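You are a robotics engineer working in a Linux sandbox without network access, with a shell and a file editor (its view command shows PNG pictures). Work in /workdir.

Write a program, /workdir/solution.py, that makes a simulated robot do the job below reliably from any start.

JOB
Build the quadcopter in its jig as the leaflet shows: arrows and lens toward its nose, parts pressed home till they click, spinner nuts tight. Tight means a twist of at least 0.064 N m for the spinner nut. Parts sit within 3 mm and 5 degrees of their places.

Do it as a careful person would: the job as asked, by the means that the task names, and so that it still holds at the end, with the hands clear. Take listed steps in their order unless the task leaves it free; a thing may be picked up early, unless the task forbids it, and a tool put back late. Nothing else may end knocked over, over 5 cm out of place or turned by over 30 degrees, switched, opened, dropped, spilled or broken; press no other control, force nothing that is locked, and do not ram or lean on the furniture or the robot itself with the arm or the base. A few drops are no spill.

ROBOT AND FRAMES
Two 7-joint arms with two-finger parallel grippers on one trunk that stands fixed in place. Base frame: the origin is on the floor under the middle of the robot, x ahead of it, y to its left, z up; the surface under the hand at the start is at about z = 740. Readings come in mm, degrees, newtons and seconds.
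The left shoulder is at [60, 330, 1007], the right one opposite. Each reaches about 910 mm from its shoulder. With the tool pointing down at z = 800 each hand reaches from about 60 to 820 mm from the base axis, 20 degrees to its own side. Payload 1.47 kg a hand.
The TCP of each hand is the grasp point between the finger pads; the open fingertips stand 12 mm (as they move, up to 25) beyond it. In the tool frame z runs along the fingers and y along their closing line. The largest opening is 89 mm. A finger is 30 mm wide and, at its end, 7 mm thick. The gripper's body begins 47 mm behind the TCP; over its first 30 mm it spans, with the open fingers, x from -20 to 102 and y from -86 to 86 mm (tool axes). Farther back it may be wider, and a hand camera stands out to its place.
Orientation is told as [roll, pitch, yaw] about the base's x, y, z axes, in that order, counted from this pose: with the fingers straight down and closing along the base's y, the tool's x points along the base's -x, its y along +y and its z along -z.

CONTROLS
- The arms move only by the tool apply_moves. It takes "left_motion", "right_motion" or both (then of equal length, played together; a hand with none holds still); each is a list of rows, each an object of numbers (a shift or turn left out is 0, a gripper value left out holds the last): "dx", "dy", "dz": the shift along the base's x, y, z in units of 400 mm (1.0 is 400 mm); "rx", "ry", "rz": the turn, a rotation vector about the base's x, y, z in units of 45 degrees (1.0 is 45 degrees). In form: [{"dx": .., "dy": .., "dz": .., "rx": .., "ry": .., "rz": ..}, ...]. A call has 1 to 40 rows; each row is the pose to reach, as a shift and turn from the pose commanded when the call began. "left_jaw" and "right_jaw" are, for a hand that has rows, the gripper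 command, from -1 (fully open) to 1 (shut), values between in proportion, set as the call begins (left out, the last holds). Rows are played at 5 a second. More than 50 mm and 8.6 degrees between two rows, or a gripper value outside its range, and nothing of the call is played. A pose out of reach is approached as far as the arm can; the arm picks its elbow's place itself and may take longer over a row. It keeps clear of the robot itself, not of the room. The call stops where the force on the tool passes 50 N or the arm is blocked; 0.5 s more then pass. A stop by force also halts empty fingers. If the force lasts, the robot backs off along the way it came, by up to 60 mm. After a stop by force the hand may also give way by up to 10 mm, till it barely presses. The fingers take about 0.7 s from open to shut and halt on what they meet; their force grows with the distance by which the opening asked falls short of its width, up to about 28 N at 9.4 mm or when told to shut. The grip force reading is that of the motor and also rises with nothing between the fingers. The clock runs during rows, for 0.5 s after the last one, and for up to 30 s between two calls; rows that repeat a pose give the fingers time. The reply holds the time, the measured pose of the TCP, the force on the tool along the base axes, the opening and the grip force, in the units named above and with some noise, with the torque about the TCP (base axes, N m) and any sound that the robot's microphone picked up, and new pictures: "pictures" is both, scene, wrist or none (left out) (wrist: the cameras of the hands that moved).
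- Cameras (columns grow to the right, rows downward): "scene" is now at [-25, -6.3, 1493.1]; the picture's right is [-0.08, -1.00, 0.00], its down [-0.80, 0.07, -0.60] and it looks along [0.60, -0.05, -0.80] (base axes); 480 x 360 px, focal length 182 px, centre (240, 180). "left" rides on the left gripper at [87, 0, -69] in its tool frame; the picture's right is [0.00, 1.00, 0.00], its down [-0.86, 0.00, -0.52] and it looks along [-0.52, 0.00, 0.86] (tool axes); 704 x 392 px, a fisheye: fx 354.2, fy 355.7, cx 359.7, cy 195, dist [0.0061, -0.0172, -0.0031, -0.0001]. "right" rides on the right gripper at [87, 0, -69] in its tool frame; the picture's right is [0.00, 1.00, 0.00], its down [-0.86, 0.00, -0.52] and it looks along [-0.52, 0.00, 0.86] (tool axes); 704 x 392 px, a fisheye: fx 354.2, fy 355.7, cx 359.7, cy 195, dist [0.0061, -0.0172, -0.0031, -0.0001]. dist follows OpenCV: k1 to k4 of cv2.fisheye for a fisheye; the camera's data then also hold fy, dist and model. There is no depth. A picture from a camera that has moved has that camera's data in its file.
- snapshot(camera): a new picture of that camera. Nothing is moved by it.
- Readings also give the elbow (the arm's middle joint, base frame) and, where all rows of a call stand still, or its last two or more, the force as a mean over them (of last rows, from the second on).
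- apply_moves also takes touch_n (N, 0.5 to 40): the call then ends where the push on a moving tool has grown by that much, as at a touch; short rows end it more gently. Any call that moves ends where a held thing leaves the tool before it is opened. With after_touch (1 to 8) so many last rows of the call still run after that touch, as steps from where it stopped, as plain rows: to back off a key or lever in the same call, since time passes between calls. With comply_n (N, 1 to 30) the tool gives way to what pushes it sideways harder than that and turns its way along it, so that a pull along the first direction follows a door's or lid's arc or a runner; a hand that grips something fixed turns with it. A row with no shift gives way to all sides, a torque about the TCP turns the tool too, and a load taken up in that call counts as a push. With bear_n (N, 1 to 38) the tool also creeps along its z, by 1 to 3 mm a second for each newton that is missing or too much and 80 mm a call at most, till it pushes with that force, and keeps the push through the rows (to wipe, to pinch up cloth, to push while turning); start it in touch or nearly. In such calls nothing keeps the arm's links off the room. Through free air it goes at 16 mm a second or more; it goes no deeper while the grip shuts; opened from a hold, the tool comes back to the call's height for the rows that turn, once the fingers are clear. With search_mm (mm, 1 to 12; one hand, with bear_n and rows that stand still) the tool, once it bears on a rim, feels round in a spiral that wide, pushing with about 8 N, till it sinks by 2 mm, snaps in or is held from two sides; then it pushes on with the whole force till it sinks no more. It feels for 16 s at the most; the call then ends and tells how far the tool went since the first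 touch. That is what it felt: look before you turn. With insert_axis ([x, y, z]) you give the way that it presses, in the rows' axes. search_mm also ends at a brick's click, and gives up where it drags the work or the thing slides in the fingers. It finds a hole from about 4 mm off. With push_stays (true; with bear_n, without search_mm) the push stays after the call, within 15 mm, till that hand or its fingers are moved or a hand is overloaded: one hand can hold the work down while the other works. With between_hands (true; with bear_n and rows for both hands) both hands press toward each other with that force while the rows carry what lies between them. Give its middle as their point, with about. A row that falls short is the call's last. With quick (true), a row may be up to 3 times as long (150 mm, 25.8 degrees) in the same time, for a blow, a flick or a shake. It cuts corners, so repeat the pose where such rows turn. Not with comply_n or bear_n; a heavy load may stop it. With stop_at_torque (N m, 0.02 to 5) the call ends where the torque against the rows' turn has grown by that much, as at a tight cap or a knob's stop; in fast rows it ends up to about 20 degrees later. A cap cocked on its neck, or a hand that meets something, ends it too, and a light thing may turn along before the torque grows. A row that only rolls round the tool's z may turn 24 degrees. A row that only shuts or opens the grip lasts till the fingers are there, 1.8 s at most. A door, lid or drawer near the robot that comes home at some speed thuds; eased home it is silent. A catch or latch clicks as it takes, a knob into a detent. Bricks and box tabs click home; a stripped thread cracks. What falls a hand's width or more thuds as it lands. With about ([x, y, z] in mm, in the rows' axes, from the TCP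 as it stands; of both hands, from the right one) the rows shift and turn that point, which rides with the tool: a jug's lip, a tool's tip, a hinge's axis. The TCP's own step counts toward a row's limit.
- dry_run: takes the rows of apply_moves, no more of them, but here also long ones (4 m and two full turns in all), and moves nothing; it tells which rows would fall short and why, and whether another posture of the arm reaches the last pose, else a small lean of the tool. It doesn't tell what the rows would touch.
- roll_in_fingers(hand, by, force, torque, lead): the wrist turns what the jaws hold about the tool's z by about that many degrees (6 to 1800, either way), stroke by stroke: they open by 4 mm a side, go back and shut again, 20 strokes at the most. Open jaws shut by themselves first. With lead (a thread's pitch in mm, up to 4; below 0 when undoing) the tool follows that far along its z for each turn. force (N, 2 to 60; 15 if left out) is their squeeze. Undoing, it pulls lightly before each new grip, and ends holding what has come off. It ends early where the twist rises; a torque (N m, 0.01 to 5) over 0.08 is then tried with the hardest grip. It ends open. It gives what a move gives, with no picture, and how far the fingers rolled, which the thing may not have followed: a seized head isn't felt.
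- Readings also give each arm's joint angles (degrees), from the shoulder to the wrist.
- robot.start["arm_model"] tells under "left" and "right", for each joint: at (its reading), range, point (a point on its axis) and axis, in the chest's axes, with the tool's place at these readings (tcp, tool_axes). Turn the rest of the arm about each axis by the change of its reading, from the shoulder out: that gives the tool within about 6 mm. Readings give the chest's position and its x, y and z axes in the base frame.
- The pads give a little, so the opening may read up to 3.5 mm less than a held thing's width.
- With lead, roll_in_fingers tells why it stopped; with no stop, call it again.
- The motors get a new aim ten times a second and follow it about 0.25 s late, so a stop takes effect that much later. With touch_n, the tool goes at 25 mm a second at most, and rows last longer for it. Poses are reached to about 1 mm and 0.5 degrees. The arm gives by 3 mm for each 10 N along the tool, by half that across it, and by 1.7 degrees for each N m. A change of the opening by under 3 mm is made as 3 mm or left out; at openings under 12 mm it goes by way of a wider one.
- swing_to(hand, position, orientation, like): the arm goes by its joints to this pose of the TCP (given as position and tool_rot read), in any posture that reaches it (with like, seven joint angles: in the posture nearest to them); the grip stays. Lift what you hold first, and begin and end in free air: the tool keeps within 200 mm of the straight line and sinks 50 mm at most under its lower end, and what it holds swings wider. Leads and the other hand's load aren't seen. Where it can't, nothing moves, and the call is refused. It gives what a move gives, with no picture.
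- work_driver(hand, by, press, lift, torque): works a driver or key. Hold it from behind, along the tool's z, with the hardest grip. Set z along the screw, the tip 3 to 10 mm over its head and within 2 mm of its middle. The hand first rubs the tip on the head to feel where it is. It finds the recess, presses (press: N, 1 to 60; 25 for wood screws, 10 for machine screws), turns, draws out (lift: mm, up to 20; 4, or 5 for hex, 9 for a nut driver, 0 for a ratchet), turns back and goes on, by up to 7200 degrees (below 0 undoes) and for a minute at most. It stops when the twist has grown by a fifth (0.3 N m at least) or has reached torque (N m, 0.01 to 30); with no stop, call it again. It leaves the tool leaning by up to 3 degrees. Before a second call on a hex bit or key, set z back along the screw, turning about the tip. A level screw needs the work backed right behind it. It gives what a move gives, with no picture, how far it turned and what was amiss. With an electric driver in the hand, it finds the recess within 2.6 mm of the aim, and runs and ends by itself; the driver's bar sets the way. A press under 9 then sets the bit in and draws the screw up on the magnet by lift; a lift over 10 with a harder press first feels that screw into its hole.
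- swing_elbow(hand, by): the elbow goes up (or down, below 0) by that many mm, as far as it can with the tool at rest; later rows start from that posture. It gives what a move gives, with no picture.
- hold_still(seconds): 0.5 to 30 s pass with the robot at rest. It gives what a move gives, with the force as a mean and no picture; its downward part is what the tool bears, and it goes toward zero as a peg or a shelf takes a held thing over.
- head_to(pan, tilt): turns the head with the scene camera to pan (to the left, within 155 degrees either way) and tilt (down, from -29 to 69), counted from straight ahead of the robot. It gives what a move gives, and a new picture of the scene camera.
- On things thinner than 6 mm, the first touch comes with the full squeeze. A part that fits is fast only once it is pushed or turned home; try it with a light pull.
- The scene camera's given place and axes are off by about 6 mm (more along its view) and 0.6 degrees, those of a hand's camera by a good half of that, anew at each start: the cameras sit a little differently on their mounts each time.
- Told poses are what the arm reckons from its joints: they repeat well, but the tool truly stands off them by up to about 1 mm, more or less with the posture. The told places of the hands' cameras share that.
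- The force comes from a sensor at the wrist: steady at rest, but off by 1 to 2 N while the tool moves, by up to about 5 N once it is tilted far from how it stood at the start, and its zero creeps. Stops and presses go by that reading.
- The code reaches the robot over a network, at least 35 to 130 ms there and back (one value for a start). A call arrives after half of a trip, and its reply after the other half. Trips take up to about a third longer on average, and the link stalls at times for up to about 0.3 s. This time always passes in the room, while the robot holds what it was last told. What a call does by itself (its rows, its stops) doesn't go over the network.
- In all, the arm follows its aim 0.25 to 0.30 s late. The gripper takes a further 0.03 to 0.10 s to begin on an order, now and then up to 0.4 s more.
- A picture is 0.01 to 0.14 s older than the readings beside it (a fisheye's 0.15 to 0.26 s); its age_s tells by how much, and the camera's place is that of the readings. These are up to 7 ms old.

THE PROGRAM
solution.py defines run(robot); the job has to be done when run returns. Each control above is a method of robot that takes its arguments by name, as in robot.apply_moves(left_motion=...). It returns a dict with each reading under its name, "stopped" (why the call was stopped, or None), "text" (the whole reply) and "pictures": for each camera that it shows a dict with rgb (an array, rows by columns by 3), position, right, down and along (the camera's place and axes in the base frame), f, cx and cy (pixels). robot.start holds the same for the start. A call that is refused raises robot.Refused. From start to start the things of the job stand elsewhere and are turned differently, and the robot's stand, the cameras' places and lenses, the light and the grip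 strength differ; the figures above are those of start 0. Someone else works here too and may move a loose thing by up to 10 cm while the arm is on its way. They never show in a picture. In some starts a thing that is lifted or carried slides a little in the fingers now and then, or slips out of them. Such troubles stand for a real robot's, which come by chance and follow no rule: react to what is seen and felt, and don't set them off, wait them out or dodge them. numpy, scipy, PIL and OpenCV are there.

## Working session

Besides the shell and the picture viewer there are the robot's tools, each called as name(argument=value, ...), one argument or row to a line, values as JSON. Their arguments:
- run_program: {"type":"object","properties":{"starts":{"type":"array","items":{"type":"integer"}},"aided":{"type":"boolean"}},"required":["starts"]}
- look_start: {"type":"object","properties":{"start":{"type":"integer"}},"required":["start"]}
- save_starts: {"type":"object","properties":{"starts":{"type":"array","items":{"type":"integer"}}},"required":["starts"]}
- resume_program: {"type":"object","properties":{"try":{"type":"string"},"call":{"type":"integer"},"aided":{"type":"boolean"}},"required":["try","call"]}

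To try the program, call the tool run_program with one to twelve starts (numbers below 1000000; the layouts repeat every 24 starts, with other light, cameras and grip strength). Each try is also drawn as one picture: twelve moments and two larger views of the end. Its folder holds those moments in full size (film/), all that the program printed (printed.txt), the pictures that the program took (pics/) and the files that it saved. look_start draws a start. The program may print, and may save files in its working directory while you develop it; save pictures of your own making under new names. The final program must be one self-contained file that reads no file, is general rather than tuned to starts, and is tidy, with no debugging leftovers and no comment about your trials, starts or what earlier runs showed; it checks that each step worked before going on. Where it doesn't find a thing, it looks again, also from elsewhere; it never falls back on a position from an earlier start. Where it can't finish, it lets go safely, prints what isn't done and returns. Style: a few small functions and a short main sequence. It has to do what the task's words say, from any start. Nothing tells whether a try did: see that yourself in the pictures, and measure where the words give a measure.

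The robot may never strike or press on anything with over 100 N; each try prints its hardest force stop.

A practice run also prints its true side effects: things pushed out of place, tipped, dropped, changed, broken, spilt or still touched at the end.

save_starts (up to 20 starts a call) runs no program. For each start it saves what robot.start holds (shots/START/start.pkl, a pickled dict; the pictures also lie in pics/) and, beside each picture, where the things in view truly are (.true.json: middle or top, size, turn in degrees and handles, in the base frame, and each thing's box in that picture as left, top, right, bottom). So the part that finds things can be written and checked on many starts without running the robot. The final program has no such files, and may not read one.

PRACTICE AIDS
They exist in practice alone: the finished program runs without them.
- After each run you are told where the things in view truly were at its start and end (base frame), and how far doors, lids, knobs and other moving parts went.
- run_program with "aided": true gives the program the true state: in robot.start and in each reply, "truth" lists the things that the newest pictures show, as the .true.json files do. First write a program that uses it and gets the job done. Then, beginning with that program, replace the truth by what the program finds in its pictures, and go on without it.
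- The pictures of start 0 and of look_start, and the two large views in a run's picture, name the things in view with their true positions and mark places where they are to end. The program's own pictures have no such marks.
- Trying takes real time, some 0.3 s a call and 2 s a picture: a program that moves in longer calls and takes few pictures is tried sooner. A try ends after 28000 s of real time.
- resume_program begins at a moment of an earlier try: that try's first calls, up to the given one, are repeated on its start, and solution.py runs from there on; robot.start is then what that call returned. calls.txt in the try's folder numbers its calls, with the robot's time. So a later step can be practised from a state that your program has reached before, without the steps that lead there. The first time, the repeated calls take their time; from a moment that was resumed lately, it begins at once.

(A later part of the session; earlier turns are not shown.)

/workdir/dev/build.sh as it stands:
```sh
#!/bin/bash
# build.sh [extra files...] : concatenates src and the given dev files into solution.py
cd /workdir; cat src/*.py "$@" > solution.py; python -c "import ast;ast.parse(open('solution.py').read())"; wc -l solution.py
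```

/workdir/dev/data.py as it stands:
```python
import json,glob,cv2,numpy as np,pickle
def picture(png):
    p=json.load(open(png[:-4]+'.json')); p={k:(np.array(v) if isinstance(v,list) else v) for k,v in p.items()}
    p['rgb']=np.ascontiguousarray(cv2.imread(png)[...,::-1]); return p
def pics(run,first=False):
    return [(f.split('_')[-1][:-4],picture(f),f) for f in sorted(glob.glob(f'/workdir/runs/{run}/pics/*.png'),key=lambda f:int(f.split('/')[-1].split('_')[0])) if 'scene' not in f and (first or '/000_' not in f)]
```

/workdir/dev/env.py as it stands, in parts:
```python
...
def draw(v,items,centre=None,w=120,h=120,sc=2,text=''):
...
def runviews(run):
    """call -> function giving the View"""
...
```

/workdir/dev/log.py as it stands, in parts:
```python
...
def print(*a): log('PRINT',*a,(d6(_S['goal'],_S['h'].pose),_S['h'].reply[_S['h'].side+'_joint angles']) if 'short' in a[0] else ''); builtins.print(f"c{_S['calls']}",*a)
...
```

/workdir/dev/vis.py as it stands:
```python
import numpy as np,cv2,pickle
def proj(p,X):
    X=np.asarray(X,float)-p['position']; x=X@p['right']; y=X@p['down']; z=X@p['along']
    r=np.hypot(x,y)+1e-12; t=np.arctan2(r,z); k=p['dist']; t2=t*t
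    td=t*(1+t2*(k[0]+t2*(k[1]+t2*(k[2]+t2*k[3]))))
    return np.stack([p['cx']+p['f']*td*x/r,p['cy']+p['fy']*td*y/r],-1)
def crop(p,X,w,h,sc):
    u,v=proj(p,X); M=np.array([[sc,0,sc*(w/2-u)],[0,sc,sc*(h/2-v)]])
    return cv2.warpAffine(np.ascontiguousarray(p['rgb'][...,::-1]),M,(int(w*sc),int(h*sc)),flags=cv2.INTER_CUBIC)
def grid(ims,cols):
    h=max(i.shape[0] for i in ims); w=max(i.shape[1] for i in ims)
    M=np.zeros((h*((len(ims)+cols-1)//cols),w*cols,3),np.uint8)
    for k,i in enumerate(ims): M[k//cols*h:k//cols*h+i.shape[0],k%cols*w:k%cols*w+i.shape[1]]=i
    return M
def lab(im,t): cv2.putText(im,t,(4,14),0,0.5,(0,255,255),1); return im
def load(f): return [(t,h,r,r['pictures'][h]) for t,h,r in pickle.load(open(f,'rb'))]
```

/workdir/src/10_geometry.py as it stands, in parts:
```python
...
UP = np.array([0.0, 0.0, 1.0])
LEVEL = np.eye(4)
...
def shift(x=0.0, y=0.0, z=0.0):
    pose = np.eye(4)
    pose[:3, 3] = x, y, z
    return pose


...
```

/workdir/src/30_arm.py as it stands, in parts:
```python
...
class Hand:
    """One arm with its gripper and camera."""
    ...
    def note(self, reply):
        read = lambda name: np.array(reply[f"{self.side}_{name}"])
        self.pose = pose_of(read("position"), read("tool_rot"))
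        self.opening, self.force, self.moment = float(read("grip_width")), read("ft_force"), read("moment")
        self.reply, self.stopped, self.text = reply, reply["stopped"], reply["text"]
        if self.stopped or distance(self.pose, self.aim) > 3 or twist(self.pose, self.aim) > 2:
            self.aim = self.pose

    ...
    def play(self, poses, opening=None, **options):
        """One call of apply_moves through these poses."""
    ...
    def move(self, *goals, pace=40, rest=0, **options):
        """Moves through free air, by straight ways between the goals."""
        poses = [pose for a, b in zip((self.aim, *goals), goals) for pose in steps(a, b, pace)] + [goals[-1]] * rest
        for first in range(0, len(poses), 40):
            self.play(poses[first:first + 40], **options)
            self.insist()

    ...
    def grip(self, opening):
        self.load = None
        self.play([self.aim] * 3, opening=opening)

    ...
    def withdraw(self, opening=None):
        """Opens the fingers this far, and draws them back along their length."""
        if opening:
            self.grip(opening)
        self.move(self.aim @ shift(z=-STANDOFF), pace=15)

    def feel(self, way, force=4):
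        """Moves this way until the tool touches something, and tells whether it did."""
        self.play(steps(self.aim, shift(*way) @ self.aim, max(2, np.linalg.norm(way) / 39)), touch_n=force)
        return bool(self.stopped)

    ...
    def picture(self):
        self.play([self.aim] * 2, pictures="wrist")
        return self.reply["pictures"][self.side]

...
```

View /workdir/v/a.png

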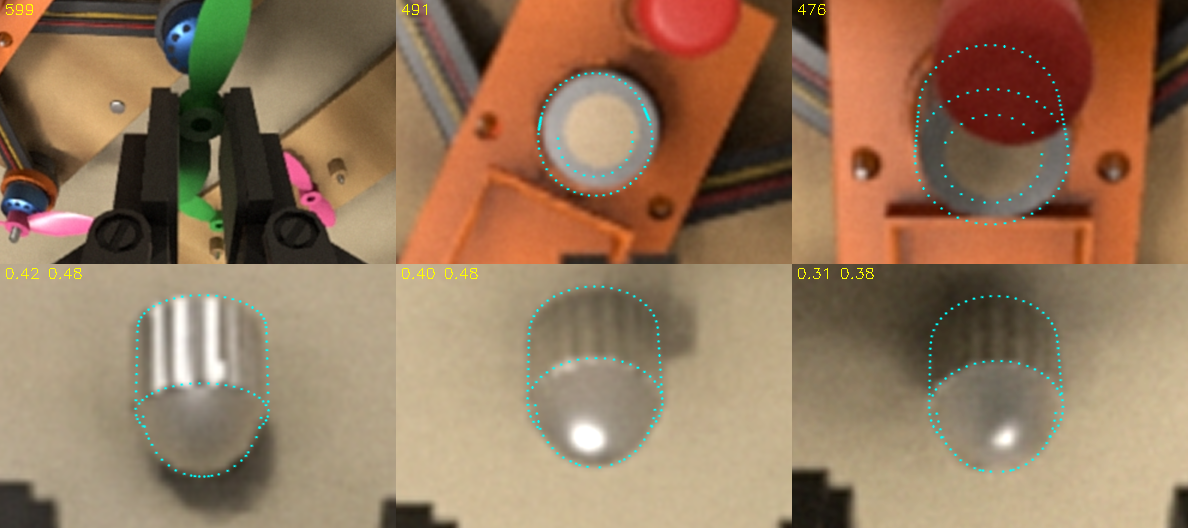

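```bash
cd /workdir; dev/lg 022_start1 455 515 170; ls v | head -80; ls runs/022_start1 | head -30; cat runs/022_start1/printed.txt | head -30
```

```text
c458] feel False [597.9 -326.2 770.5] F[-1.6 -1.8 -0.2] w32.5
c459] close True 22.0 [597.9 -326.2 770.6] F[-1.5 -1.7 -0.1] w21.6
c466] in hand [-0.6 -0.1 0 0 0.1 0 ] 0.30 [706.6 -29.5 823.2] 
c466] frame [0.1 0.3 0 0 0 0.2]
c471] feel False [699.7 -29.3 829.8] F[-1.6 -1.9 2.5] w21.6
c473] press (22,) {} False [698.8 -30.3 830.1] F[-0.8 -1.8 2.5] w21.6
c473] withdraw; from aim [-0.8 -0.7 -6.6]
c476] frame [-0.4 0.5 0.1 0 0 0.2]
c476] offset -0.5 0.32 [706.7 -29.9 806.6] 
c476] push home
c481] frame [0 0.5 0 0 0 0.1]
c486] feel True [698.6 -32.7 840 ] F[-1.7 -1.2 1 ] w0.0
c488] press (32,) {} False [693.5 -35.3 838.6] F[-1.4 -1.3 2.3] w0.0
c488] withdraw; from aim [-4.6 -1.9 -20.5]
c491] frame [0.2 -0.6 0 0 0 0.2]
c491] offset 1.3 0.56 [706.7 -29.9 806.6] 
c491] INSTALL battery@[456.1 8.2 750.9] tilt0 seat [6 0 58.5] call 489
c491] move fit battery@[456.1 8.2 750.9] tilt0 right lean 0>0 w28 cost1.0 end [658.7 -29.9 798.7] tilt0 tip [0 0 6]
c494] sight [1.5 -0.3 0 0 0 -0.5] 0.94 battery@[457.7 8 750.9] tilt0 
c499] feel False [458 8 770.7] F[-1.4 -1.4 -0.1] w38.1
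c500] close True 27.6 [458.1 8.1 771.1] F[-1.1 -1.3 0.2] w28.0
c506] in hand [0.7 0.1 0.1 0.1 -0.1 -0.2] 0.99 [659.5 -30 825.9] 
c506] frame [0.1 0.2 0.2 0 0 0.3]
c511] feel False [658.4 -28.9 831.6] F[-2.3 -2 2.4] w28.0
c512] heard : snap, snap
c513] press (22,) {} True [657.8 -30.1 829 ] F[-1.6 -2 2.4] w28.0
c513] withdraw; from aim [-0.2 -0.5 -8.4]
a.png
b.png
scene0.png
scene1.png
calls.txt
film
film.png
log.txt
pics
printed.txt
solution.py
state_445.pkl
state_489.pkl
state_514.pkl
state_541.pkl
state_556.pkl
state_563.pkl
state_578.pkl
state_607.pkl
state_633.pkl
state_648.pkl
state_663.pkl
state_682.pkl
state_691.pkl
state_705.pkl
state_730.pkl
state_760.pkl
state_766.pkl
state_785.pkl
state_791.pkl
views.pkl
c565 Trying the green propeller again: it has shifted.
c609 Trying the green propeller again: it is not in the fingers as it was gripped.
c646 Trying the pink propeller again: the fingers did not get hold of it.
c661 Trying the pink propeller again: the fingers did not get hold of it.
c693 Trying the pink propeller again: it has shifted.
c768 Trying the nut again: it has shifted.
c791 Trying the nut again: it does not lie where it was expected.
c793 Trying the nut again: no way to grip it was found.
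boolean index did not match indexed array along axis 0; size of axis is 244 but size of corresponding boolean axis is 4
```

```bash
cd /workdir; ls runs/022_start1/pics | head -8; ls runs/022_start1/film; ls runs/022_start1/pics/*true* 2>/dev/null | wc -l; python - <<'P'
import json
d=json.load(open('/workdir/shots/1/pics/000_scene.true.json'))
print(d.keys())
for t in d['things']: print({k:v for k,v in t.items() if k not in('box',)})
P
```

```text
495_right.json
495_right.png
501_right.json
501_right.png
515_right.json
515_right.png
525_right.json
525_right.png
00_598s.png
01_664s.png
02_700s.png
03_777s.png
04_818s.png
05_910s.png
06_959s.png
07_1064s.png
08_1121s.png
09_1244s.png
10_1311s.png
11_1387s.png
0
dict_keys(['time_s', 'things'])
{'name': 'green propeller', 'centre': [579.0, -243.0, 753.0], 'size': [89.0, 13.0, 8.0], 'yaw': -102.0, 'tilt': 89, 'foot_top_z': [746.0, 759.0]}
{'name': 'pink propeller', 'centre': [686.0, -240.0, 750.0], 'size': [89.0, 13.0, 8.0], 'yaw': -105.0, 'tilt': 180, 'foot_top_z': [746.0, 754.0]}
{'name': 'green propeller', 'centre': [632.0, -215.0, 750.0], 'size': [89.0, 13.0, 8.0], 'yaw': -91.0, 'tilt': 0, 'foot_top_z': [746.0, 754.0]}
{'name': 'pink propeller', 'centre': [710.0, -235.0, 760.0], 'size': [89.0, 13.0, 8.0], 'yaw': -85.0, 'tilt': 0, 'foot_top_z': [756.0, 764.0]}
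{'name': 'speed controller', 'centre': [691.0, 248.0, 744.0], 'size': [40.0, 40.0, 8.0], 'yaw': -160.0, 'tilt': 0, 'foot_top_z': [740.0, 748.0]}
{'name': 'brushless motor', 'centre': [452.0, -98.0, 752.0], 'size': [24.0, 24.0, 36.0], 'yaw': 166.0, 'tilt': 90, 'foot_top_z': [738.0, 766.0]}
{'name': 'spinner nut', 'centre': [479.0, -322.0, 748.0], 'size': [16.0, 16.0, 19.0], 'yaw': -116.0, 'tilt': 90, 'foot_top_z': [740.0, 756.0]}
{'name': 'brushless motor', 'centre': [768.0, -407.0, 752.0], 'size': [24.0, 24.0, 36.0], 'yaw': -64.0, 'tilt': 90, 'foot_top_z': [738.0, 766.0]}
{'name': 'spinner nut', 'centre': [487.0, -185.0, 748.0], 'size': [16.0, 16.0, 19.0], 'yaw': -100.0, 'tilt': 90, 'foot_top_z': [740.0, 756.0]}
{'name': 'brushless motor', 'centre': [766.0, -157.0, 752.0], 'size': [24.0, 24.0, 36.0], 'yaw': -141.0, 'tilt': 90, 'foot_top_z': [738.0, 766.0]}
{'name': 'spinner nut', 'centre': [787.0, -335.0, 748.0], 'size': [16.0, 16.0, 19.0], 'yaw': -20.0, 'tilt': 90, 'foot_top_z': [740.0, 756.0]}
{'name': 'brushless motor', 'centre': [705.0, -390.0, 752.0], 'size': [24.0, 24.0, 36.0], 'yaw': 1.0, 'tilt': 90, 'foot_top_z': [738.0, 766.0]}
{'name': 'spinner nut', 'centre': [751.0, -283.0, 748.0], 'size': [16.0, 16.0, 19.0], 'yaw': -80.0, 'tilt': 90, 'foot_top_z': [738.0, 757.0]}
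{'name': 'flight controller', 'centre': [412.0, 143.0, 744.0], 'size': [40.0, 40.0, 8.0], 'yaw': 38.0, 'tilt': 0, 'foot_top_z': [740.0, 748.0]}
{'name': 'nose camera', 'centre': [740.0, 131.0, 750.0], 'size': [19.0, 27.0, 21.0], 'yaw': -131.0, 'tilt': 0, 'foot_top_z': [740.0, 761.0]}
{'name': 'radio receiver', 'centre': [593.0, 260.0, 749.0], 'size': [18.0, 22.0, 18.0], 'yaw': -70.0, 'tilt': 0, 'foot_top_z': [740.0, 758.0]}
```

```bash
cd /workdir; dev/lg 022_start1 515 800 150 | grep -v "frame\|withdraw\|close True" | head -120
```

```text
c516] offset -0.4 0.95 [658.7 -29.9 809.6] 
c516] INSTALL pink propeller@[710.1 -234.8 760.4] tilt1 seat [66 74 48] call 514
c516] move fit pink propeller@[710.1 -234.8 760.4] tilt1 right lean 1>0 w13 cost1.1 end [598.7 -103.9 788.2] tilt0 tip [0 0 1]
c519] sight [0.4 0 0.6 0.2 0.8 0 ] 0.82 pink propeller@[710.5 -234.8 761 ] tilt0 truth[710 -235 760] yaw-85.0 tilt0
c524] feel False [710.3 -234.7 783.5] F[-1.8 -1.6 -0.1] w23.2
c531] in hand [-0.1 0.2 0 0 -0.3 -0.1] 0.73 [598.5 -104.4 820.4] truth[598 -104 819] yaw138.0 tilt1
c536] feel True [599.1 -103.6 830.5] F[-1.4 -2.1 -0.2] w12.9
c537] STOP right stopped in row 8 (right hand): it sank and bears again, or is held from two sides; the commanded pose is now the measured one [597.9 
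c537] search: stopped in row 8 (right hand): it sank and bears again, or is held from two sides; the commanded pose is now the measured one ['the righ
c538] press (12,) {'search_mm': 4} False [598 -105.3 815.4] F[-0.9 -1.7 0.2] w12.9
c540] press (10,) {} False [597.8 -105.2 815.3] F[-1.1 -1.2 2.2] w12.9
c543] offset 0.2 0.72 [598.7 -103.9 792.2] truth[598 -104 792] yaw139.0 tilt0
c543] INSTALL green propeller@[579.3 -243.4 753.1] tilt89 seat [-66 74 48] call 541
c543] move set_down green propeller@[579.3 -243.4 753.1] tilt89 right lean 1>50 w8 cost3.2 end [409.1 -77.6 756.2] tilt40 tip [0 0 4]
c546] sight [0.2 -0.1 -0.2 1.6 1.1 0 ] 0.76 green propeller@[579.5 -243.5 752.8] tilt90 truth[579 -243 753] yaw-102.0 tilt89
c548] feel False [579.8 -244.2 778.1] F[-0.9 -1.9 0.6] w12.9
c555] feel False [403.7 -61.5 775.3] F[-2.4 -1.5 -0.5] w8.1
c558] sight [3.8 -6.9 9.1 -46.8 117.6 126.3] 0.76 green propeller@[411.5 -80.8 749 ] tilt90 truth[411 -85 747] yaw-162.0 tilt91
c558] INSTALL green propeller@[411.5 -80.8 749 ] tilt90 seat [-66 74 48] call 556
c558] move set_down green propeller@[411.5 -80.8 749 ] tilt90 left lean 3>50 w8 cost2.4 end [411.7 58 756.2] tilt40 tip [0 0 4]
c565] sight [-1.1 -4 -0.2 2.3 -0.1 -3.3] 0.72 green propeller@[410.6 -84.7 749 ] tilt88 truth[411 -85 747] yaw-162.0 tilt91
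c565] PRINT Trying the green propeller again: it has shifted 
c565] INSTALL green propeller@[410.6 -84.7 749 ] tilt88 seat [-66 74 48] call 563
c565] move set_down green propeller@[410.6 -84.7 749 ] tilt88 left lean 4>50 w8 cost2.4 end [411.7 58 756.2] tilt40 tip [0 0 4]
c568] sight [-0.2 -0.2 -0.4 0.4 0.8 0.1] 0.72 green propeller@[410.4 -84.9 748.6] tilt87 truth[411 -85 747] yaw-162.0 tilt91
c570] feel False [409.3 -86.7 774 ] F[-0.8 -0.7 0.3] w17.6
c577] feel False [422 44.7 775 ] F[-0.6 0 0.3] w8.1
c580] sight [-9.7 11.2 0.1 0 -0.8 -4.1] 0.81 green propeller@[401.9 69.2 744.1] tilt1 truth[402 71 744] yaw-143.0 tilt0
c580] INSTALL green propeller@[401.9 69.2 744.1] tilt1 seat [-66 74 48] call 578
c580] move fit green propeller@[401.9 69.2 744.1] tilt1 right lean 1>0 w13 cost1.3 end [730.7 -103.9 788.1] tilt0 tip [-8 0 1]
c587] sight [-0.7 0.9 -0.9 -0.4 0.7 0.9] 0.82 green propeller@[401.2 70.2 743.2] tilt0 truth[402 71 744] yaw-143.0 tilt0
c590] feel False [395.1 66.1 765.6] F[-1.5 -1.5 -0.7] w22.4
c606] feel False [395.7 64.8 766.5] F[-1.8 -1.8 0.6] w12.9
c609] sight [0.1 0.2 -0.2 0.5 0.8 -9.1] 0.83 green propeller@[402.1 69.4 743.9] tilt0 truth[402 70 744] yaw-153.0 tilt0
c609] PRINT Trying the green propeller again: it is not in the fingers as it was gripped 
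c609] INSTALL green propeller@[402.1 69.4 743.9] tilt0 seat [-66 74 48] call 607
c609] move fit green propeller@[402.1 69.4 743.9] tilt0 right lean 0>0 w13 cost1.2 end [730.7 -103.9 788.1] tilt0 tip [-8 0 1]
c612] sight [0 0 -0.2 0.4 0.4 0 ] 0.82 green propeller@[402 69.3 743.7] tilt1 truth[402 70 744] yaw-153.0 tilt0
c617] feel False [395.2 65.5 765.9] F[-1.4 -1.4 -0.7] w22.7
c625] in hand [0 0.1 -0.1 -0.1 -0.1 0.2] 0.69 [731.4 -103.8 820 ] truth[731 -103 820] yaw-138.0 tilt1
c630] feel False [724.7 -109.2 814 ] F[-1.3 -1.6 0 ] w12.9
c632] press (10,) {} False [724.4 -109.5 813.8] F[-1 -1.6 1.9] w12.9
c635] offset -0.6 0.80 [730.7 -103.9 792.1] truth[730 -104 792] yaw-139.0 tilt0
c635] INSTALL pink propeller@[685.8 -239.8 751.2] tilt1 seat [-66 -74 48] call 633
c635] move set_down pink propeller@[685.8 -239.8 751.2] tilt1 right lean 1>0 w13 cost1.9 end [410 -20 740.2] tilt0 tip [24 0 1]
c638] sight [0 -0.3 -0.4 -0.2 0.3 0.3] 0.74 pink propeller@[685.8 -240.1 750.8] tilt1 truth[686 -240 750] yaw-105.0 tilt180
c643] feel False [679.3 -263.2 772.2] F[-1.7 -1.5 -0.7] w22.7
c644] close False 13.0 [681.7 -263.4 777.4] F[-1.1 -2.1 5.2] w1.1
c646] PRINT Trying the pink propeller again: the fingers did not get hold of it 
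c650] search True pink propeller@[681.5 -236.6 754 ] tilt4 0.79 truth[686 -240 750] yaw-105.0 tilt180
c650] INSTALL pink propeller@[681.5 -236.6 754 ] tilt4 seat [-66 -74 48] call 648
c650] move set_down pink propeller@[681.5 -236.6 754 ] tilt4 right lean 4>0 w13 cost1.9 end [410 -20 740.2] tilt0 tip [24 0 1]
c653] sight [-0.4 -0.1 -2.3 -2.1 0.9 0.6] 0.81 pink propeller@[681.1 -236.6 751.8] tilt2 truth[686 -240 750] yaw-105.0 tilt180
c658] feel False [684.7 -212.4 774.2] F[-1.6 -1.3 -0.9] w22.7
c659] close False 13.0 [686.2 -212 778.6] F[-2.2 -1.7 5 ] w1.1
c661] PRINT Trying the pink propeller again: the fingers did not get hold of it 
c665] search True pink propeller@[675.5 -237.9 751.9] tilt85 0.68 truth[676 -237 753] yaw-95.0 tilt89
c665] INSTALL pink propeller@[675.5 -237.9 751.9] tilt85 seat [-66 -74 48] call 663
c665] move set_down pink propeller@[675.5 -237.9 751.9] tilt85 right lean 6>50 w4 cost3.2 end [410.9 -17.6 756.2] tilt40 tip [33 0 4]
c668] sight [0.4 0.2 1.4 2 2.5 -0.4] 0.67 pink propeller@[675.8 -237.7 753.1] tilt87 truth[676 -237 753] yaw-95.0 tilt89
c673] feel False [677.1 -204.6 777.9] F[-1.3 -1.3 -0.3] w14.0
c681] feel False [447.4 -13 774.9] F[-2 -2.2 -0.2] w0.8
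c684] sight [9.9 -3.3 6.8 -7.2 -13 -162 ] 0.50 pink propeller@[421.1 -20.3 750.8] tilt10 truth[411 -25 747] yaw172.0 tilt89
c684] INSTALL pink propeller@[421.1 -20.3 750.8] tilt10 seat [-66 -74 48] call 682
c684] move fit pink propeller@[421.1 -20.3 750.8] tilt10 left lean 13>5 w13 cost2.3 end [730.7 44.1 788.2] tilt0 tip [4.8 0 1.6]
c693] sight [-5.9 0.2 4.9 100.6 -13 -2.8] 0.74 pink propeller@[414.4 -24.7 751.6] tilt91 truth[411 -25 747] yaw172.0 tilt89
c693] PRINT Trying the pink propeller again: it has shifted 
c693] INSTALL pink propeller@[414.4 -24.7 751.6] tilt91 seat [-66 -74 48] call 691
c693] move set_down pink propeller@[414.4 -24.7 751.6] tilt91 left lean 3>50 w8 cost2.2 end [411.7 62 756.2] tilt40 tip [0 0 4]
c696] sight [-2 -1.4 -0.2 -0.9 -0.3 -0.9] 0.71 pink propeller@[412.4 -26 751.5] tilt91 truth[411 -25 747] yaw172.0 tilt89
c698] feel False [410.7 -26.1 776.3] F[-0.9 -0.5 0.4] w18.5
c704] feel False [421.8 74.5 774.5] F[-0.8 -0.4 0.2] w7.3
c707] sight [-15.1 -8.6 0.3 -0.5 -0.2 -8.7] 0.73 pink propeller@[396.6 53.4 744.3] tilt1 truth[397 53 744] yaw131.0 tilt180
c707] INSTALL pink propeller@[396.6 53.4 744.3] tilt1 seat [-66 -74 48] call 705
c707] move fit pink propeller@[396.6 53.4 744.3] tilt1 left lean 4>5 w13 cost2.2 end [730.7 44.1 788.2] tilt0 tip [4.8 0 1.6]
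c710] sight [-0.8 -0.2 -0.5 0.4 0.3 -0.7] 0.82 pink propeller@[395.8 53.2 743.7] tilt0 truth[397 53 744] yaw131.0 tilt180
c715] feel False [400.4 47.7 766.4] F[-1.1 -0.3 1 ] w23.2
c723] in hand [0 -0.3 0 0 -0.1 -0.2] 0.66 [730.1 43.8 820.1] truth[730 44 820] yaw-42.0 tilt180
c725] feel True [725 47.3 830.4] F[-0.7 -0.3 0.2] w12.9
c726] STOP left stopped in row 8 (left hand): it sank and bears again, or is held from two sides; the commanded pose is now the measured one [724.6 48
c726] search: stopped in row 8 (left hand): it sank and bears again, or is held from two sides; the commanded pose is now the measured one ['the left 
c727] press (12,) {'search_mm': 4} False [724.7 48.4 814.3] F[-1 -0.6 0.7] w12.9
c729] press (10,) {} False [724.6 49 814.4] F[0.1 -0.5 1.2] w12.9
c732] offset 0.2 0.71 [730.7 44.1 792.2] truth[730 44 792] yaw-42.0 tilt180
c732] INSTALL green propeller@[632.1 -215.6 750.5] tilt2 seat [66 -74 48] call 730
c732] move fit green propeller@[632.1 -215.6 750.5] tilt2 right lean 2>0 w13 cost1.6 end [598.7 44.1 788.2] tilt0 tip [0 0 1]
c739] sight [0 -0.6 -0.7 -0.1 1.7 0 ] 0.82 green propeller@[632.3 -216.2 749.8] tilt0 truth[632 -215 750] yaw-91.0 tilt0
c744] feel False [632.4 -215.9 771.3] F[-1.4 -0.9 -0.6] w17.9
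c752] in hand [0.4 0.4 0 0 0.1 -0.1] 0.69 [599.3 44 820.6] truth[599 45 821] yaw-138.0 tilt1
c757] feel False [599.1 43.8 814.1] F[-2 -1.1 1 ] w12.9
c759] press (10,) {} False [598.3 42.9 814 ] F[-1.4 -0.5 1.8] w12.9
c762] offset 0.5 0.75 [598.7 44.1 792.2] truth[598 44 792] yaw-138.0 tilt0
c762] INSTALL nut@[486.8 -185.2 747.8] tilt90 seat [66 74 56] call 760
c762] move set_down nut@[486.8 -185.2 747.8] tilt90 right lean 60>16 w16 cost3.9 end [451.4 -180 741.9] tilt14 tip [-6.9 0 2 ]
c768] sight [4.8 -2.4 0 0 0 -3.8] 0.50 nut@[491 -187.4 747.8] tilt90 truth[491 -186 748] yaw-10.0 tilt90
c768] PRINT Trying the nut again: it has shifted 
c768] INSTALL nut@[491 -187.4 747.8] tilt90 seat [66 74 56] call 766
c768] move set_down nut@[491 -187.4 747.8] tilt90 right lean 60>16 w16 cost4.0 end [451.4 -180 741.9] tilt14 tip [-6.9 0 2 ]
c771] sight [0 0.2 0 0 0 0.8] 0.49 nut@[491.1 -187.2 747.8] tilt90 truth[491 -186 748] yaw-10.0 tilt90
c776] feel False [488.2 -201 767.1] F[-1 0.5 0.3] w26.0
c784] feel True [465.2 -179.8 769.6] F[-1.1 -0.9 -0.1] w15.1
c787] sight [8.9 -0.2 7.8 -0.3 -90 -0.3] 0.48 nut@[451 -180.1 747.8] tilt90 truth[453 -180 750] yaw-33.0 tilt0
c787] INSTALL nut@[451 -180.1 747.8] tilt90 seat [66 74 56] call 785
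c787] move set_down nut@[451 -180.1 747.8] tilt90 right lean 10>66 w16 cost6.2 end [449.8 -178.6 741.9] tilt14 tip [-3.9 0 16.5]
c791] PRINT Trying the nut again: it does not lie where it was expected 
c793] search True nut@[323.3 -647.3 753.8] tilt90 0.49 truth[479 -322 748] yaw-116.0 tilt90
c793] INSTALL nut@[323.3 -647.3 753.8] tilt90 seat [66 74 56] call 791
c793] PRINT Trying the nut again: no way to grip it was found 
c793] Traceback (most recent call last):
c793] END real 500 cpu 36 pics 46
```

```bash
cd /workdir; rm -f v/a.png; cat > /tmp/a.py <<'P'
exec(open('/workdir/dev/env.py').read())
V=runviews('022_start1'); ims=[]
for c,at in ((519,(710.5,-234.8,761)),(543,(598.7,-103.9,792)),(531,(598.5,-104.4,820.4)),(638,(685.8,-240,750)),(732,(730.7,44.1,792)),(710,(396,53,744))):
    v=V[c](); ims.append(draw(v,[],at,w=200,h=150,sc=2.4,text=str(c)))
cv2.imwrite('v/a.png',grid(ims,3))
P
python /tmp/a.py
```

```text
(no output)
```

View /workdir/v/a.png

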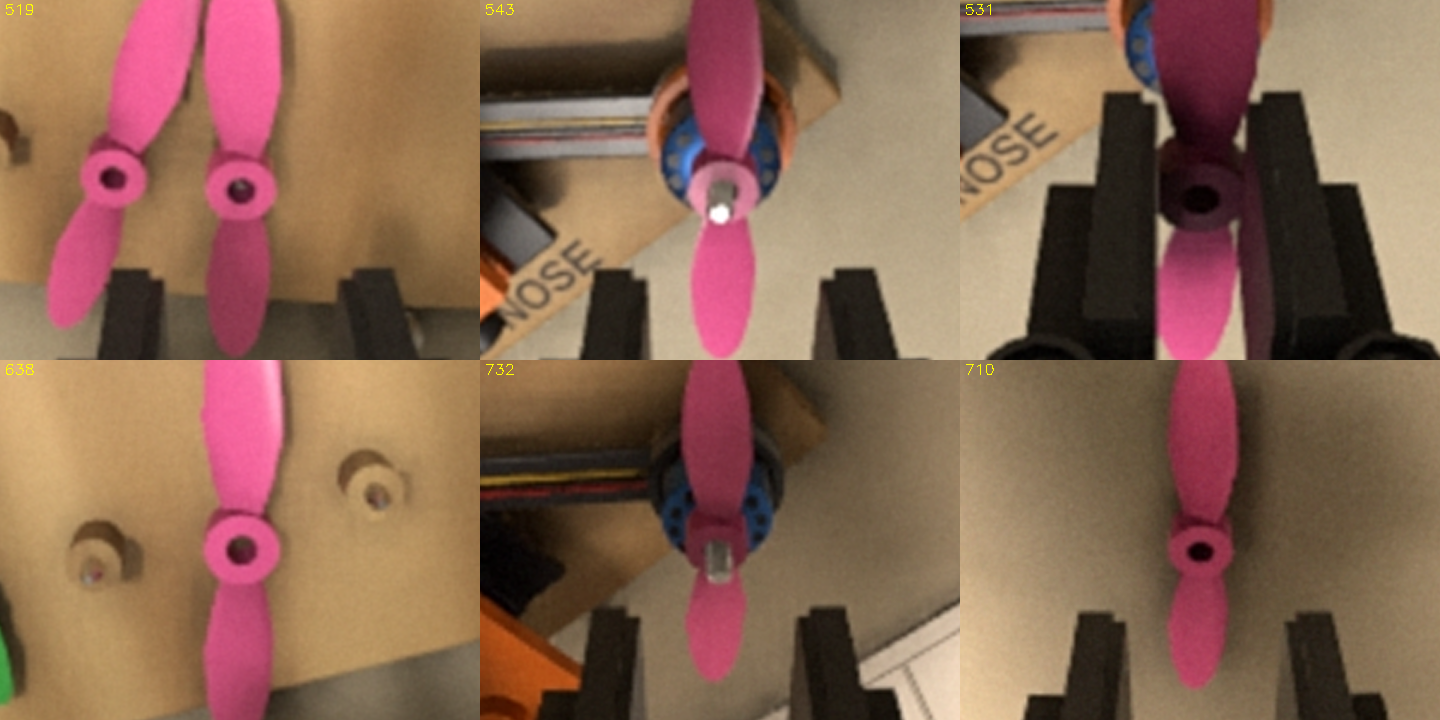

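```bash
cd /workdir; grep -n "" runs/022_start1/calls.txt | sed -n '468,475p' | cut -c1-160; cat > /tmp/x.py <<'P'
def run(robot):
    h=Hand.__new__(Hand); h.robot,h.side,h.aim,h.load=robot,'right',LEVEL,None; h.note(robot.start)
    np.set_printoptions(precision=1,suppress=True)
    def st(t): print(t,h.pose[:3,3],h.force,h.opening,h.stopped and h.stopped[:40],h.text.partition('heard')[2][:30])
    def tru():
        h.picture(); print([(t['name'],t['centre'],t['tilt']) for t in h.reply['truth'] if not any(k in t['name'] for k in('propeller','nut','motor','controller'))])
    st('start'); tru()
    h.feel(5*UP,3); st('pull'); tru()
    h.feel(-8*UP,6); st('down')
    for f in (10,20,36):
        h.play([h.aim]*10,bear_n=f,insert_axis=[0,0,-1]); st(f)
    h.play([h.aim]*10,bear_n=1,insert_axis=[0,0,-1]); st(1); h.aim=h.pose; tru()
    h.feel(5*UP,3); st('pull'); tru()
P
dev/build.sh /tmp/x.py
```

```text
468:468 837.6 s apply_moves
469:469 839.2 s apply_moves
470:470 841.4 s apply_moves
471:471 843.6 s apply_moves
472:472 845.1 s apply_moves
473:473 846.5 s apply_moves
474:474 847.5 s apply_moves
475:475 849.4 s apply_moves
1529 solution.py
```

resume_program(
  try="022_start1",
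  call=471,
  aided=true,
)

```text
start 1: the program ran to its end; ended at 862 s after 11 calls; force stops 0; side effects: quad gps is still touched; picture: runs/023_start1/film.png
truly, at the start (base frame, mm): green propeller middle [579.0, -243.0, 753.0], turned -102.0 degrees; pink propeller middle [686.0, -240.0, 750.0], turned -105.0 degrees; green propeller middle [632.0, -215.0, 750.0], turned -91.0 degrees; pink propeller middle [710.0, -235.0, 760.0], turned -85.0 degrees; speed controller middle [691.0, 248.0, 744.0], turned -160.0 degrees; brushless motor middle [452.0, -98.0, 752.0], turned 166.0 degrees; spinner nut middle [479.0, -322.0, 748.0], turned -116.0 degrees; brushless motor middle [768.0, -407.0, 752.0], turned -64.0 degrees; spinner nut middle [487.0, -185.0, 748.0], turned -100.0 degrees; brushless motor middle [766.0, -157.0, 752.0], turned -141.0 degrees; spinner nut middle [787.0, -335.0, 748.0], turned -20.0 degrees; brushless motor middle [705.0, -390.0, 752.0], turned 1.0 degrees; spinner nut middle [751.0, -283.0, 748.0], turned -80.0 degrees; flight controller middle [412.0, 143.0, 744.0], turned 38.0 degrees; nose camera middle [740.0, 131.0, 750.0], turned -131.0 degrees; radio receiver middle [593.0, 260.0, 749.0], turned -70.0 degrees
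truly, at the end (base frame, mm): green propeller middle [579.0, -243.0, 753.0], turned -102.0 degrees; pink propeller middle [686.0, -240.0, 750.0], turned -105.0 degrees; green propeller middle [632.0, -215.0, 750.0], turned -91.0 degrees; pink propeller middle [710.0, -235.0, 760.0], turned -85.0 degrees; brushless motor middle [599.0, -104.0, 786.0], turned -22.0 degrees; spinner nut middle [479.0, -322.0, 748.0], turned -116.0 degrees; brushless motor middle [599.0, 44.0, 786.0], turned -34.0 degrees; spinner nut middle [491.0, -186.0, 748.0], turned -10.0 degrees; brushless motor middle [731.0, -104.0, 786.0], turned -141.0 degrees; brushless motor middle [731.0, 44.0, 786.0], turned -63.0 degrees; spinner nut middle [751.0, -283.0, 748.0], turned -80.0 degrees; nose camera middle [611.0, -30.0, 779.0], turned -90.0 degrees; top deck middle [676.0, -30.0, 800.0], turned -90.0 degrees; drone battery middle [457.0, 9.0, 751.0], turned 20.0 degrees; navigation puck middle [706.0, -30.0, 813.0], turned -97.0 degrees; video antenna middle [735.0, -29.0, 826.0], turned -170.0 degrees
start [698.8 -30.2 830. ] [-0.8 -1.8  2.5] 21.6 None 
[('nose camera', [611.0, -30.0, 779.0], 0), ('top deck', [675.0, -30.0, 800.0], 4), ('drone battery', [457.0, 9.0, 751.0], 0), ('navigation puck', [706.0, -30.0, 807.0], 0), ('video antenna', [734.0, -30.0, 826.0], 4)]
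pull [698.  -30.3 833.7] [-1.5 -1.7 -0.3] 21.6 None 
[('nose camera', [611.0, -30.0, 779.0], 0), ('top deck', [676.0, -30.0, 800.0], 5), ('drone battery', [457.0, 9.0, 751.0], 0), ('navigation puck', [706.0, -30.0, 812.0], 0), ('video antenna', [735.0, -30.0, 826.0], 5)]
down [698.8 -30.2 830.1] [-0.5 -1.9  3.5] 21.6 None 
10 [699.2 -29.7 829.7] [-3.4 -3.5  9.6] 21.6 None 
20 [699.7 -29.7 829. ] [-5.9 -4.2 19. ] 21.6 None 
36 [700.2 -29.6 828.8] [-15.6  -9.1  36.6] 21.6 None 
1 [698.1 -30.3 830.5] [ 0.8 -1.7  1.1] 21.6 None 
[('nose camera', [611.0, -30.0, 779.0], 0), ('top deck', [675.0, -30.0, 800.0], 1), ('drone battery', [457.0, 9.0, 751.0], 0), ('navigation puck', [706.0, -30.0, 808.0], 0), ('video antenna', [733.0, -30.0, 828.0], 1)]
pull [698.1 -29.9 835.3] [-1.5 -1.5 -0.5] 21.6 None 
[('nose camera', [611.0, -30.0, 779.0], 0), ('top deck', [676.0, -30.0, 800.0], 5), ('drone battery', [457.0, 9.0, 751.0], 0), ('navigation puck', [706.0, -30.0, 813.0], 0), ('video antenna', [735.0, -29.0, 826.0], 5)]
```

```bash
cd /workdir; grep -n "INSTALL deck" runs/021_start1/log.txt | head -3 | cut -c1-100; dev/lg 021_start1 330 460 170 | grep -v "frame\|close True"
```

```text
35:[722s c397] INSTALL deck@[615.2 140.1 755.6] tilt0 seat [-12.    0.   53.5] call 395
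c330] feel False [593.3 260.2 767.1] F[-0.3 -0.6 0.5] w26.9
c337] feel True [371.2 -20.3 767.2] F[-0.3 -0.4 0.9] w17.9
c337] withdraw; from aim [-225.2 -281.1 -29.9]
c340] sight [-0.1 -1 0 0 0 -0.5] 0.85 receiver@[369.9 -21 749 ] tilt0 truth[371 -20 749] yaw-90.0 tilt0
c340] INSTALL receiver@[369.9 -21 749 ] tilt0 seat [-50 0 28] call 338
c340] move fit receiver@[369.9 -21 749 ] tilt0 right lean 5>5 w18 cost2.3 end [714.7 -29.9 768.2] tilt0 tip [-5.2 0 7.4]
c346] sight [0.3 0.5 0 0 0 0.1] 0.86 receiver@[370.3 -20.5 749 ] tilt0 truth[371 -20 749] yaw-90.0 tilt0
c351] feel False [367 -20.1 772.4] F[-1.1 -1.5 0.2] w27.7
c359] in hand [-0.2 0.7 0 0 0.8 0.1] 0.76 [715.1 -29.4 793.9] truth[714 -30 794] yaw90.0 tilt0
c361] feel True [717.9 -29.8 801.9] F[-1.4 -1 0.6] w17.9
c362] heard : snap
c363] press (22,) {} True [717.3 -30.2 800.5] F[-0.7 -1.1 3 ] w17.9
c363] withdraw; from aim [-0.6 -0.1 -8.4]
c366] offset -0.1 0.81 [714.7 -29.9 777.2] truth[714 -30 777] yaw90.0 tilt0
c366] INSTALL camera@[739.2 130.7 750.4] tilt0 seat [50 0 28] call 364
c366] move fit camera@[739.2 130.7 750.4] tilt0 left lean 5>5 w19 cost1.2 end [614.7 -29.9 768.2] tilt0 tip [4.7 0 7.1]
c375] sight [-0.3 0.3 0 0 0 -0.3] 0.51 camera@[738.9 131 750.4] tilt0 truth[740 131 750] yaw-131.0 tilt0
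c380] feel False [737 133.6 772.1] F[-0.5 -0.8 0.6] w30.0
c387] in hand [-1.1 0.9 0 0 -0.3 -0.1] 0.51 [609.7 -30.3 795.5] truth[611 -29 795] yaw-90.0 tilt0
c392] feel True [607.7 -29.4 801.5] F[-0.6 -0.6 1.4] w18.8
c393] heard : snap
c394] press (22,) {} True [606.8 -29.4 800 ] F[0.2 -1 1.4] w18.8
c394] withdraw; from aim [-0.5 0.1 -8.4]
c397] offset 1.7 0.42 [610.6 -29.9 778.6] truth[611 -29 779] yaw-90.0 tilt0
c397] INSTALL deck@[615.2 140.1 755.6] tilt0 seat [-12 0 53.5] call 395
c397] move fit deck@[615.2 140.1 755.6] tilt0 left lean 5>5 w50 cost0.7 end [676.7 -29.9 793.7] tilt0 tip [-0.6 0 -4.5]
c402] sight [0.3 -0.7 0 0 0 0 ] 0.82 deck@[615.4 139.4 755.6] tilt0 
c404] feel False [614.5 139.9 768.9] F[-0.3 -0.5 0.5] w59.9
c411] in hand [-1.1 0.9 0.9 0.1 2 0.1] 0.82 [675.8 -30.8 817.2] truth[677 -30 817] yaw-90.0 tilt2
c413] feel True [676 -29.9 813.8] F[-0.6 -0.8 1.1] w50.1
c414] heard : snap
c415] press (22,) {} True [674.7 -29.3 812.3] F[1.7 -2 2.2] w50.1
c415] withdraw; from aim [-1.7 0.5 -11.7]
c418] offset -0.7 0.81 [676.7 -29.9 799.1] truth[676 -29 799] yaw-90.0 tilt0
c418] INSTALL antenna@[733.2 -335.5 746.9] tilt86 seat [-67.5 0 58.5] call 416
c418] move fit antenna@[733.2 -335.5 746.9] tilt86 right lean 26>60 w16 cost2.1 end [732.2 -29.9 798.6] tilt0 tip [0.1 0 44.2]
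c425] sight [0.5 1.2 0 0 0 0.2] 0.79 antenna@[733.7 -334.4 746.9] tilt86 
c430] feel False [712.6 -318.9 770.8] F[-2 -0.9 0 ] w26.9
c437] in hand [2.3 1.2 -0.2 -0.2 0.6 0.7] 0.76 [732.2 -28.7 844 ] 
c442] feel True [716.1 -16.8 858.2] F[-2.7 -0.3 0.9] w15.1
c443] heard : snap
c444] press (22,) {} True [716 -16.5 856.2] F[-2.8 0 2.9] w15.7
c444] withdraw; from aim [0.4 0.2 -10.1]
c447] offset -0.5 0.62 [732.2 -29.9 827.6] 
c447] INSTALL puck@[596.6 -333.7 748 ] tilt0 seat [-42 0 58.5] call 445
c447] move fit puck@[596.6 -333.7 748 ] tilt0 right lean 0>0 w22 cost1.1 end [706.7 -29.9 798.7] tilt0 tip [8 0 5]
c453] sight [0.7 0.4 0 0 0 -4.9] 0.52 puck@[597.3 -333.3 748 ] tilt0 truth[597 -333 748] yaw173.0 tilt0
c458] feel False [597 -325.5 770.1] F[-1.4 -1.7 -0.6] w32.5
```

```bash
cd /workdir; cat > /tmp/x.py <<'P'
def run(robot):
    h=Hand.__new__(Hand); h.robot,h.side,h.aim,h.load=robot,'right',LEVEL,None; h.note(robot.start)
    np.set_printoptions(precision=1,suppress=True)
    def st(t): print(t,h.pose[:3,3],h.force,h.opening,h.stopped and h.stopped[:40],h.text.partition('heard')[2][:30].strip(),[(t['centre'],t['tilt']) for t in h.reply.get('truth',[]) if any(k in t['name'] for k in('deck','antenna'))])
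    for f in (5,7,9,11,13,15,17,19,22,26,1):
        h.play([h.aim]*8,bear_n=f,comply_n=2,insert_axis=[0,0,-1],pictures='wrist'); st(f)
    h.aim=h.pose; h.withdraw(26); h.picture(); st('free')
P
dev/build.sh /tmp/x.py
```

```text
1523 solution.py
```

resume_program(
  try="021_start1",
  call=440,
  aided=true,
)

```text
start 1: the program ran to its end; ended at 818 s after 14 calls; force stops 0; side effects: none; picture: runs/024_start1/film.png
truly, at the start (base frame, mm): green propeller middle [579.0, -243.0, 753.0], turned -102.0 degrees; pink propeller middle [686.0, -240.0, 750.0], turned -105.0 degrees; green propeller middle [632.0, -215.0, 750.0], turned -91.0 degrees; pink propeller middle [710.0, -235.0, 760.0], turned -85.0 degrees; speed controller middle [691.0, 248.0, 744.0], turned -160.0 degrees; brushless motor middle [452.0, -98.0, 752.0], turned 166.0 degrees; spinner nut middle [479.0, -322.0, 748.0], turned -116.0 degrees; brushless motor middle [768.0, -407.0, 752.0], turned -64.0 degrees; spinner nut middle [487.0, -185.0, 748.0], turned -100.0 degrees; brushless motor middle [766.0, -157.0, 752.0], turned -141.0 degrees; spinner nut middle [787.0, -335.0, 748.0], turned -20.0 degrees; brushless motor middle [705.0, -390.0, 752.0], turned 1.0 degrees; spinner nut middle [751.0, -283.0, 748.0], turned -80.0 degrees; flight controller middle [412.0, 143.0, 744.0], turned 38.0 degrees; nose camera middle [740.0, 131.0, 750.0], turned -131.0 degrees; radio receiver middle [593.0, 260.0, 749.0], turned -70.0 degrees
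truly, at the end (base frame, mm): green propeller middle [579.0, -243.0, 753.0], turned -102.0 degrees; pink propeller middle [686.0, -240.0, 750.0], turned -105.0 degrees; green propeller middle [632.0, -215.0, 750.0], turned -91.0 degrees; pink propeller middle [710.0, -235.0, 760.0], turned -85.0 degrees; speed controller middle [664.0, -30.0, 775.0], turned -90.0 degrees; brushless motor middle [599.0, -104.0, 786.0], turned -22.0 degrees; brushless motor middle [599.0, 44.0, 786.0], turned -34.0 degrees; spinner nut middle [491.0, -186.0, 748.0], turned -10.0 degrees; brushless motor middle [731.0, -104.0, 786.0], turned -141.0 degrees; spinner nut middle [787.0, -335.0, 748.0], turned -20.0 degrees; brushless motor middle [731.0, 44.0, 786.0], turned -63.0 degrees; spinner nut middle [751.0, -283.0, 748.0], turned -80.0 degrees; flight controller middle [665.0, -30.0, 783.0], turned -90.0 degrees; nose camera middle [611.0, -30.0, 779.0], turned -90.0 degrees; radio receiver middle [714.0, -30.0, 777.0], turned 90.0 degrees; top deck middle [676.0, -30.0, 799.0], turned -90.0 degrees
5 [716.4 -16.5 856.6] [-3.1 -0.6  5.1] 15.7 None  [([676.0, -29.0, 799.0], 0)]
7 [716.5 -16.2 856.5] [-3.7 -0.9  7.3] 15.7 None  [([676.0, -29.0, 799.0], 0)]
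9 [716.7 -16.2 856.4] [-4.3 -1.3  8.5] 15.7 None  [([676.0, -29.0, 799.0], 0)]
11 [717.1 -16.2 856.2] [-5.1 -0.9 11.6] 15.7 None  [([676.0, -29.0, 799.0], 0)]
13 [717.5 -16.1 856.1] [-4.7 -1.  12.5] 15.7 None  [([676.0, -29.0, 799.0], 0)]
15 [717.2 -16.2 854.8] [-3.8 -1.  13.4] 15.7 None : snap [([676.0, -29.0, 799.0], 0)]
17 [717.3 -16.  854.7] [-5.1 -1.4 16.7] 15.7 None  [([676.0, -29.0, 799.0], 0)]
19 [717.3 -16.  854.6] [-5.  -0.8 18.8] 15.7 None  [([676.0, -29.0, 799.0], 0)]
22 [717.2 -16.  854.5] [-5.1 -1.4 21.9] 15.7 None  [([676.0, -29.0, 799.0], 0)]
26 [717.  -15.7 853.2] [-5.8 -2.1 25.8] 15.7 None  [([676.0, -29.0, 799.0], 0)]
1 [716.1 -16.7 854.2] [-0.2 -0.3  2.3] 15.7 None  [([676.0, -30.0, 799.0], 0)]
free [682.1  10.8 878.2] [-3.  -0.6 -0.2] 25.5 None  [([676.0, -30.0, 799.0], 0)]
```

```bash
cd /workdir; cat > /tmp/x.py <<'P'
def run(robot):
    h=Hand.__new__(Hand); h.robot,h.side,h.aim,h.load=robot,'right',LEVEL,None; h.note(robot.start)
    np.set_printoptions(precision=1,suppress=True)
    def st(t): print(t,h.pose[:3,3],h.force,h.opening,h.stopped and h.stopped[:40],h.text.partition('heard')[2][:30].strip(),[(t['centre'],t['tilt']) for t in h.reply.get('truth',[]) if any(k in t['name'] for k in('deck','antenna','puck'))])
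    h.picture(); st('begin')
    h.feel(-25*UP,3); h.picture(); st('touch')
    for f in (6,9,12,15,18,22,1):
        h.play([h.aim]*8,bear_n=f,comply_n=2,insert_axis=[0,0,-1],pictures='wrist'); st(f)
    h.aim=h.pose; h.feel(4*UP,3); h.picture(); st('pull')
P
dev/build.sh /tmp/x.py
```

```text
1525 solution.py
```

resume_program(
  try="022_start1",
  call=468,
  aided=true,
)

```text
start 1: the program ran to its end; ended at 859 s after 12 calls; force stops 0; side effects: quad gps is still touched; picture: runs/025_start1/film.png
truly, at the start (base frame, mm): green propeller middle [579.0, -243.0, 753.0], turned -102.0 degrees; pink propeller middle [686.0, -240.0, 750.0], turned -105.0 degrees; green propeller middle [632.0, -215.0, 750.0], turned -91.0 degrees; pink propeller middle [710.0, -235.0, 760.0], turned -85.0 degrees; speed controller middle [691.0, 248.0, 744.0], turned -160.0 degrees; brushless motor middle [452.0, -98.0, 752.0], turned 166.0 degrees; spinner nut middle [479.0, -322.0, 748.0], turned -116.0 degrees; brushless motor middle [768.0, -407.0, 752.0], turned -64.0 degrees; spinner nut middle [487.0, -185.0, 748.0], turned -100.0 degrees; brushless motor middle [766.0, -157.0, 752.0], turned -141.0 degrees; spinner nut middle [787.0, -335.0, 748.0], turned -20.0 degrees; brushless motor middle [705.0, -390.0, 752.0], turned 1.0 degrees; spinner nut middle [751.0, -283.0, 748.0], turned -80.0 degrees; flight controller middle [412.0, 143.0, 744.0], turned 38.0 degrees; nose camera middle [740.0, 131.0, 750.0], turned -131.0 degrees; radio receiver middle [593.0, 260.0, 749.0], turned -70.0 degrees
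truly, at the end (base frame, mm): green propeller middle [579.0, -243.0, 753.0], turned -102.0 degrees; pink propeller middle [686.0, -240.0, 750.0], turned -105.0 degrees; green propeller middle [632.0, -215.0, 750.0], turned -91.0 degrees; pink propeller middle [710.0, -235.0, 760.0], turned -85.0 degrees; brushless motor middle [599.0, -104.0, 786.0], turned -22.0 degrees; spinner nut middle [479.0, -322.0, 748.0], turned -116.0 degrees; brushless motor middle [599.0, 44.0, 786.0], turned -34.0 degrees; spinner nut middle [491.0, -186.0, 748.0], turned -10.0 degrees; brushless motor middle [731.0, -104.0, 786.0], turned -141.0 degrees; brushless motor middle [731.0, 44.0, 786.0], turned -63.0 degrees; spinner nut middle [751.0, -283.0, 748.0], turned -80.0 degrees; nose camera middle [611.0, -30.0, 779.0], turned -90.0 degrees; top deck middle [675.0, -30.0, 800.0], turned -91.0 degrees; drone battery middle [457.0, 9.0, 751.0], turned 20.0 degrees; navigation puck middle [705.0, -30.0, 810.0], turned -97.0 degrees; video antenna middle [731.0, -31.0, 831.0], turned -169.0 degrees
begin [699.7 -29.2 836. ] [-1.3 -1.7 -0.3] 21.6 None  [([676.0, -29.0, 800.0], 5), ([707.0, -29.0, 814.0], 0), ([735.0, -29.0, 826.0], 5)]
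touch [699.9 -29.1 830.1] [-1.4 -1.5  0.5] 21.6 None  [([676.0, -29.0, 800.0], 4), ([707.0, -29.0, 808.0], 0), ([737.0, -30.0, 826.0], 9)]
6 [700.  -28.9 829.7] [-2.  -2.3  5.9] 21.6 None  [([676.0, -29.0, 800.0], 4), ([707.0, -29.0, 807.0], 0), ([737.0, -29.0, 826.0], 9)]
9 [700.2 -28.9 829.5] [-2.7 -1.7  8.3] 21.6 None  [([676.0, -29.0, 800.0], 3), ([708.0, -28.0, 807.0], 1), ([737.0, -29.0, 827.0], 8)]
12 [700.  -28.9 829.4] [-2.6 -2.1 11.7] 21.6 None  [([676.0, -29.0, 799.0], 2), ([708.0, -28.0, 807.0], 1), ([737.0, -29.0, 827.0], 8)]
15 [699.9 -28.9 829.3] [-1.2 -1.4 14.6] 21.6 None  [([676.0, -29.0, 799.0], 2), ([708.0, -28.0, 807.0], 1), ([737.0, -29.0, 827.0], 7)]
18 [699.9 -28.9 829.3] [-3.1 -2.3 18.2] 21.6 None  [([676.0, -29.0, 799.0], 2), ([708.0, -28.0, 807.0], 1), ([737.0, -29.0, 827.0], 7)]
22 [699.9 -29.  829.2] [-3.  -1.9 21.7] 21.6 None  [([676.0, -29.0, 799.0], 2), ([708.0, -28.0, 807.0], 1), ([737.0, -29.0, 827.0], 7)]
1 [698.  -30.8 830.5] [ 1.  -1.3  2.1] 21.6 None  [([675.0, -30.0, 800.0], 2), ([706.0, -30.0, 808.0], 1), ([733.0, -30.0, 828.0], 2)]
pull [697.9 -31.  831.9] [ 2.1 -0.8 -0.6] 21.6 None  [([675.0, -30.0, 800.0], 1), ([705.0, -30.0, 810.0], 1), ([731.0, -31.0, 831.0], 1)]
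```

```bash
cd /workdir; cat > /tmp/x.py <<'P'
def run(robot):
    h=Hand.__new__(Hand); h.robot,h.side,h.aim,h.load=robot,'right',LEVEL,None; h.note(robot.start)
    np.set_printoptions(precision=1,suppress=True)
    def st(t): print(t,h.pose[:3,3],h.force,h.moment.round(2).tolist(),h.opening,h.stopped and h.stopped[:40],h.text.partition('heard')[2][:30].strip(),[(t['centre'],t['tilt']) for t in h.reply.get('truth',[]) if any(k in t['name'] for k in('deck','antenna'))])
    for f,c in ((22,2),(1,1)):
        h.play([h.aim]*8,bear_n=f,comply_n=c,insert_axis=[0,0,-1],pictures='wrist'); st(f)
    h.aim=h.pose; h.grip(26); h.picture(); st('open')
    h.withdraw(); h.picture(); st('free')
    h.picture(); st('free')
    h.move(shift(x=-30)@h.aim);h.picture(); st('free')
P
dev/build.sh /tmp/x.py
```

```text
1526 solution.py
```

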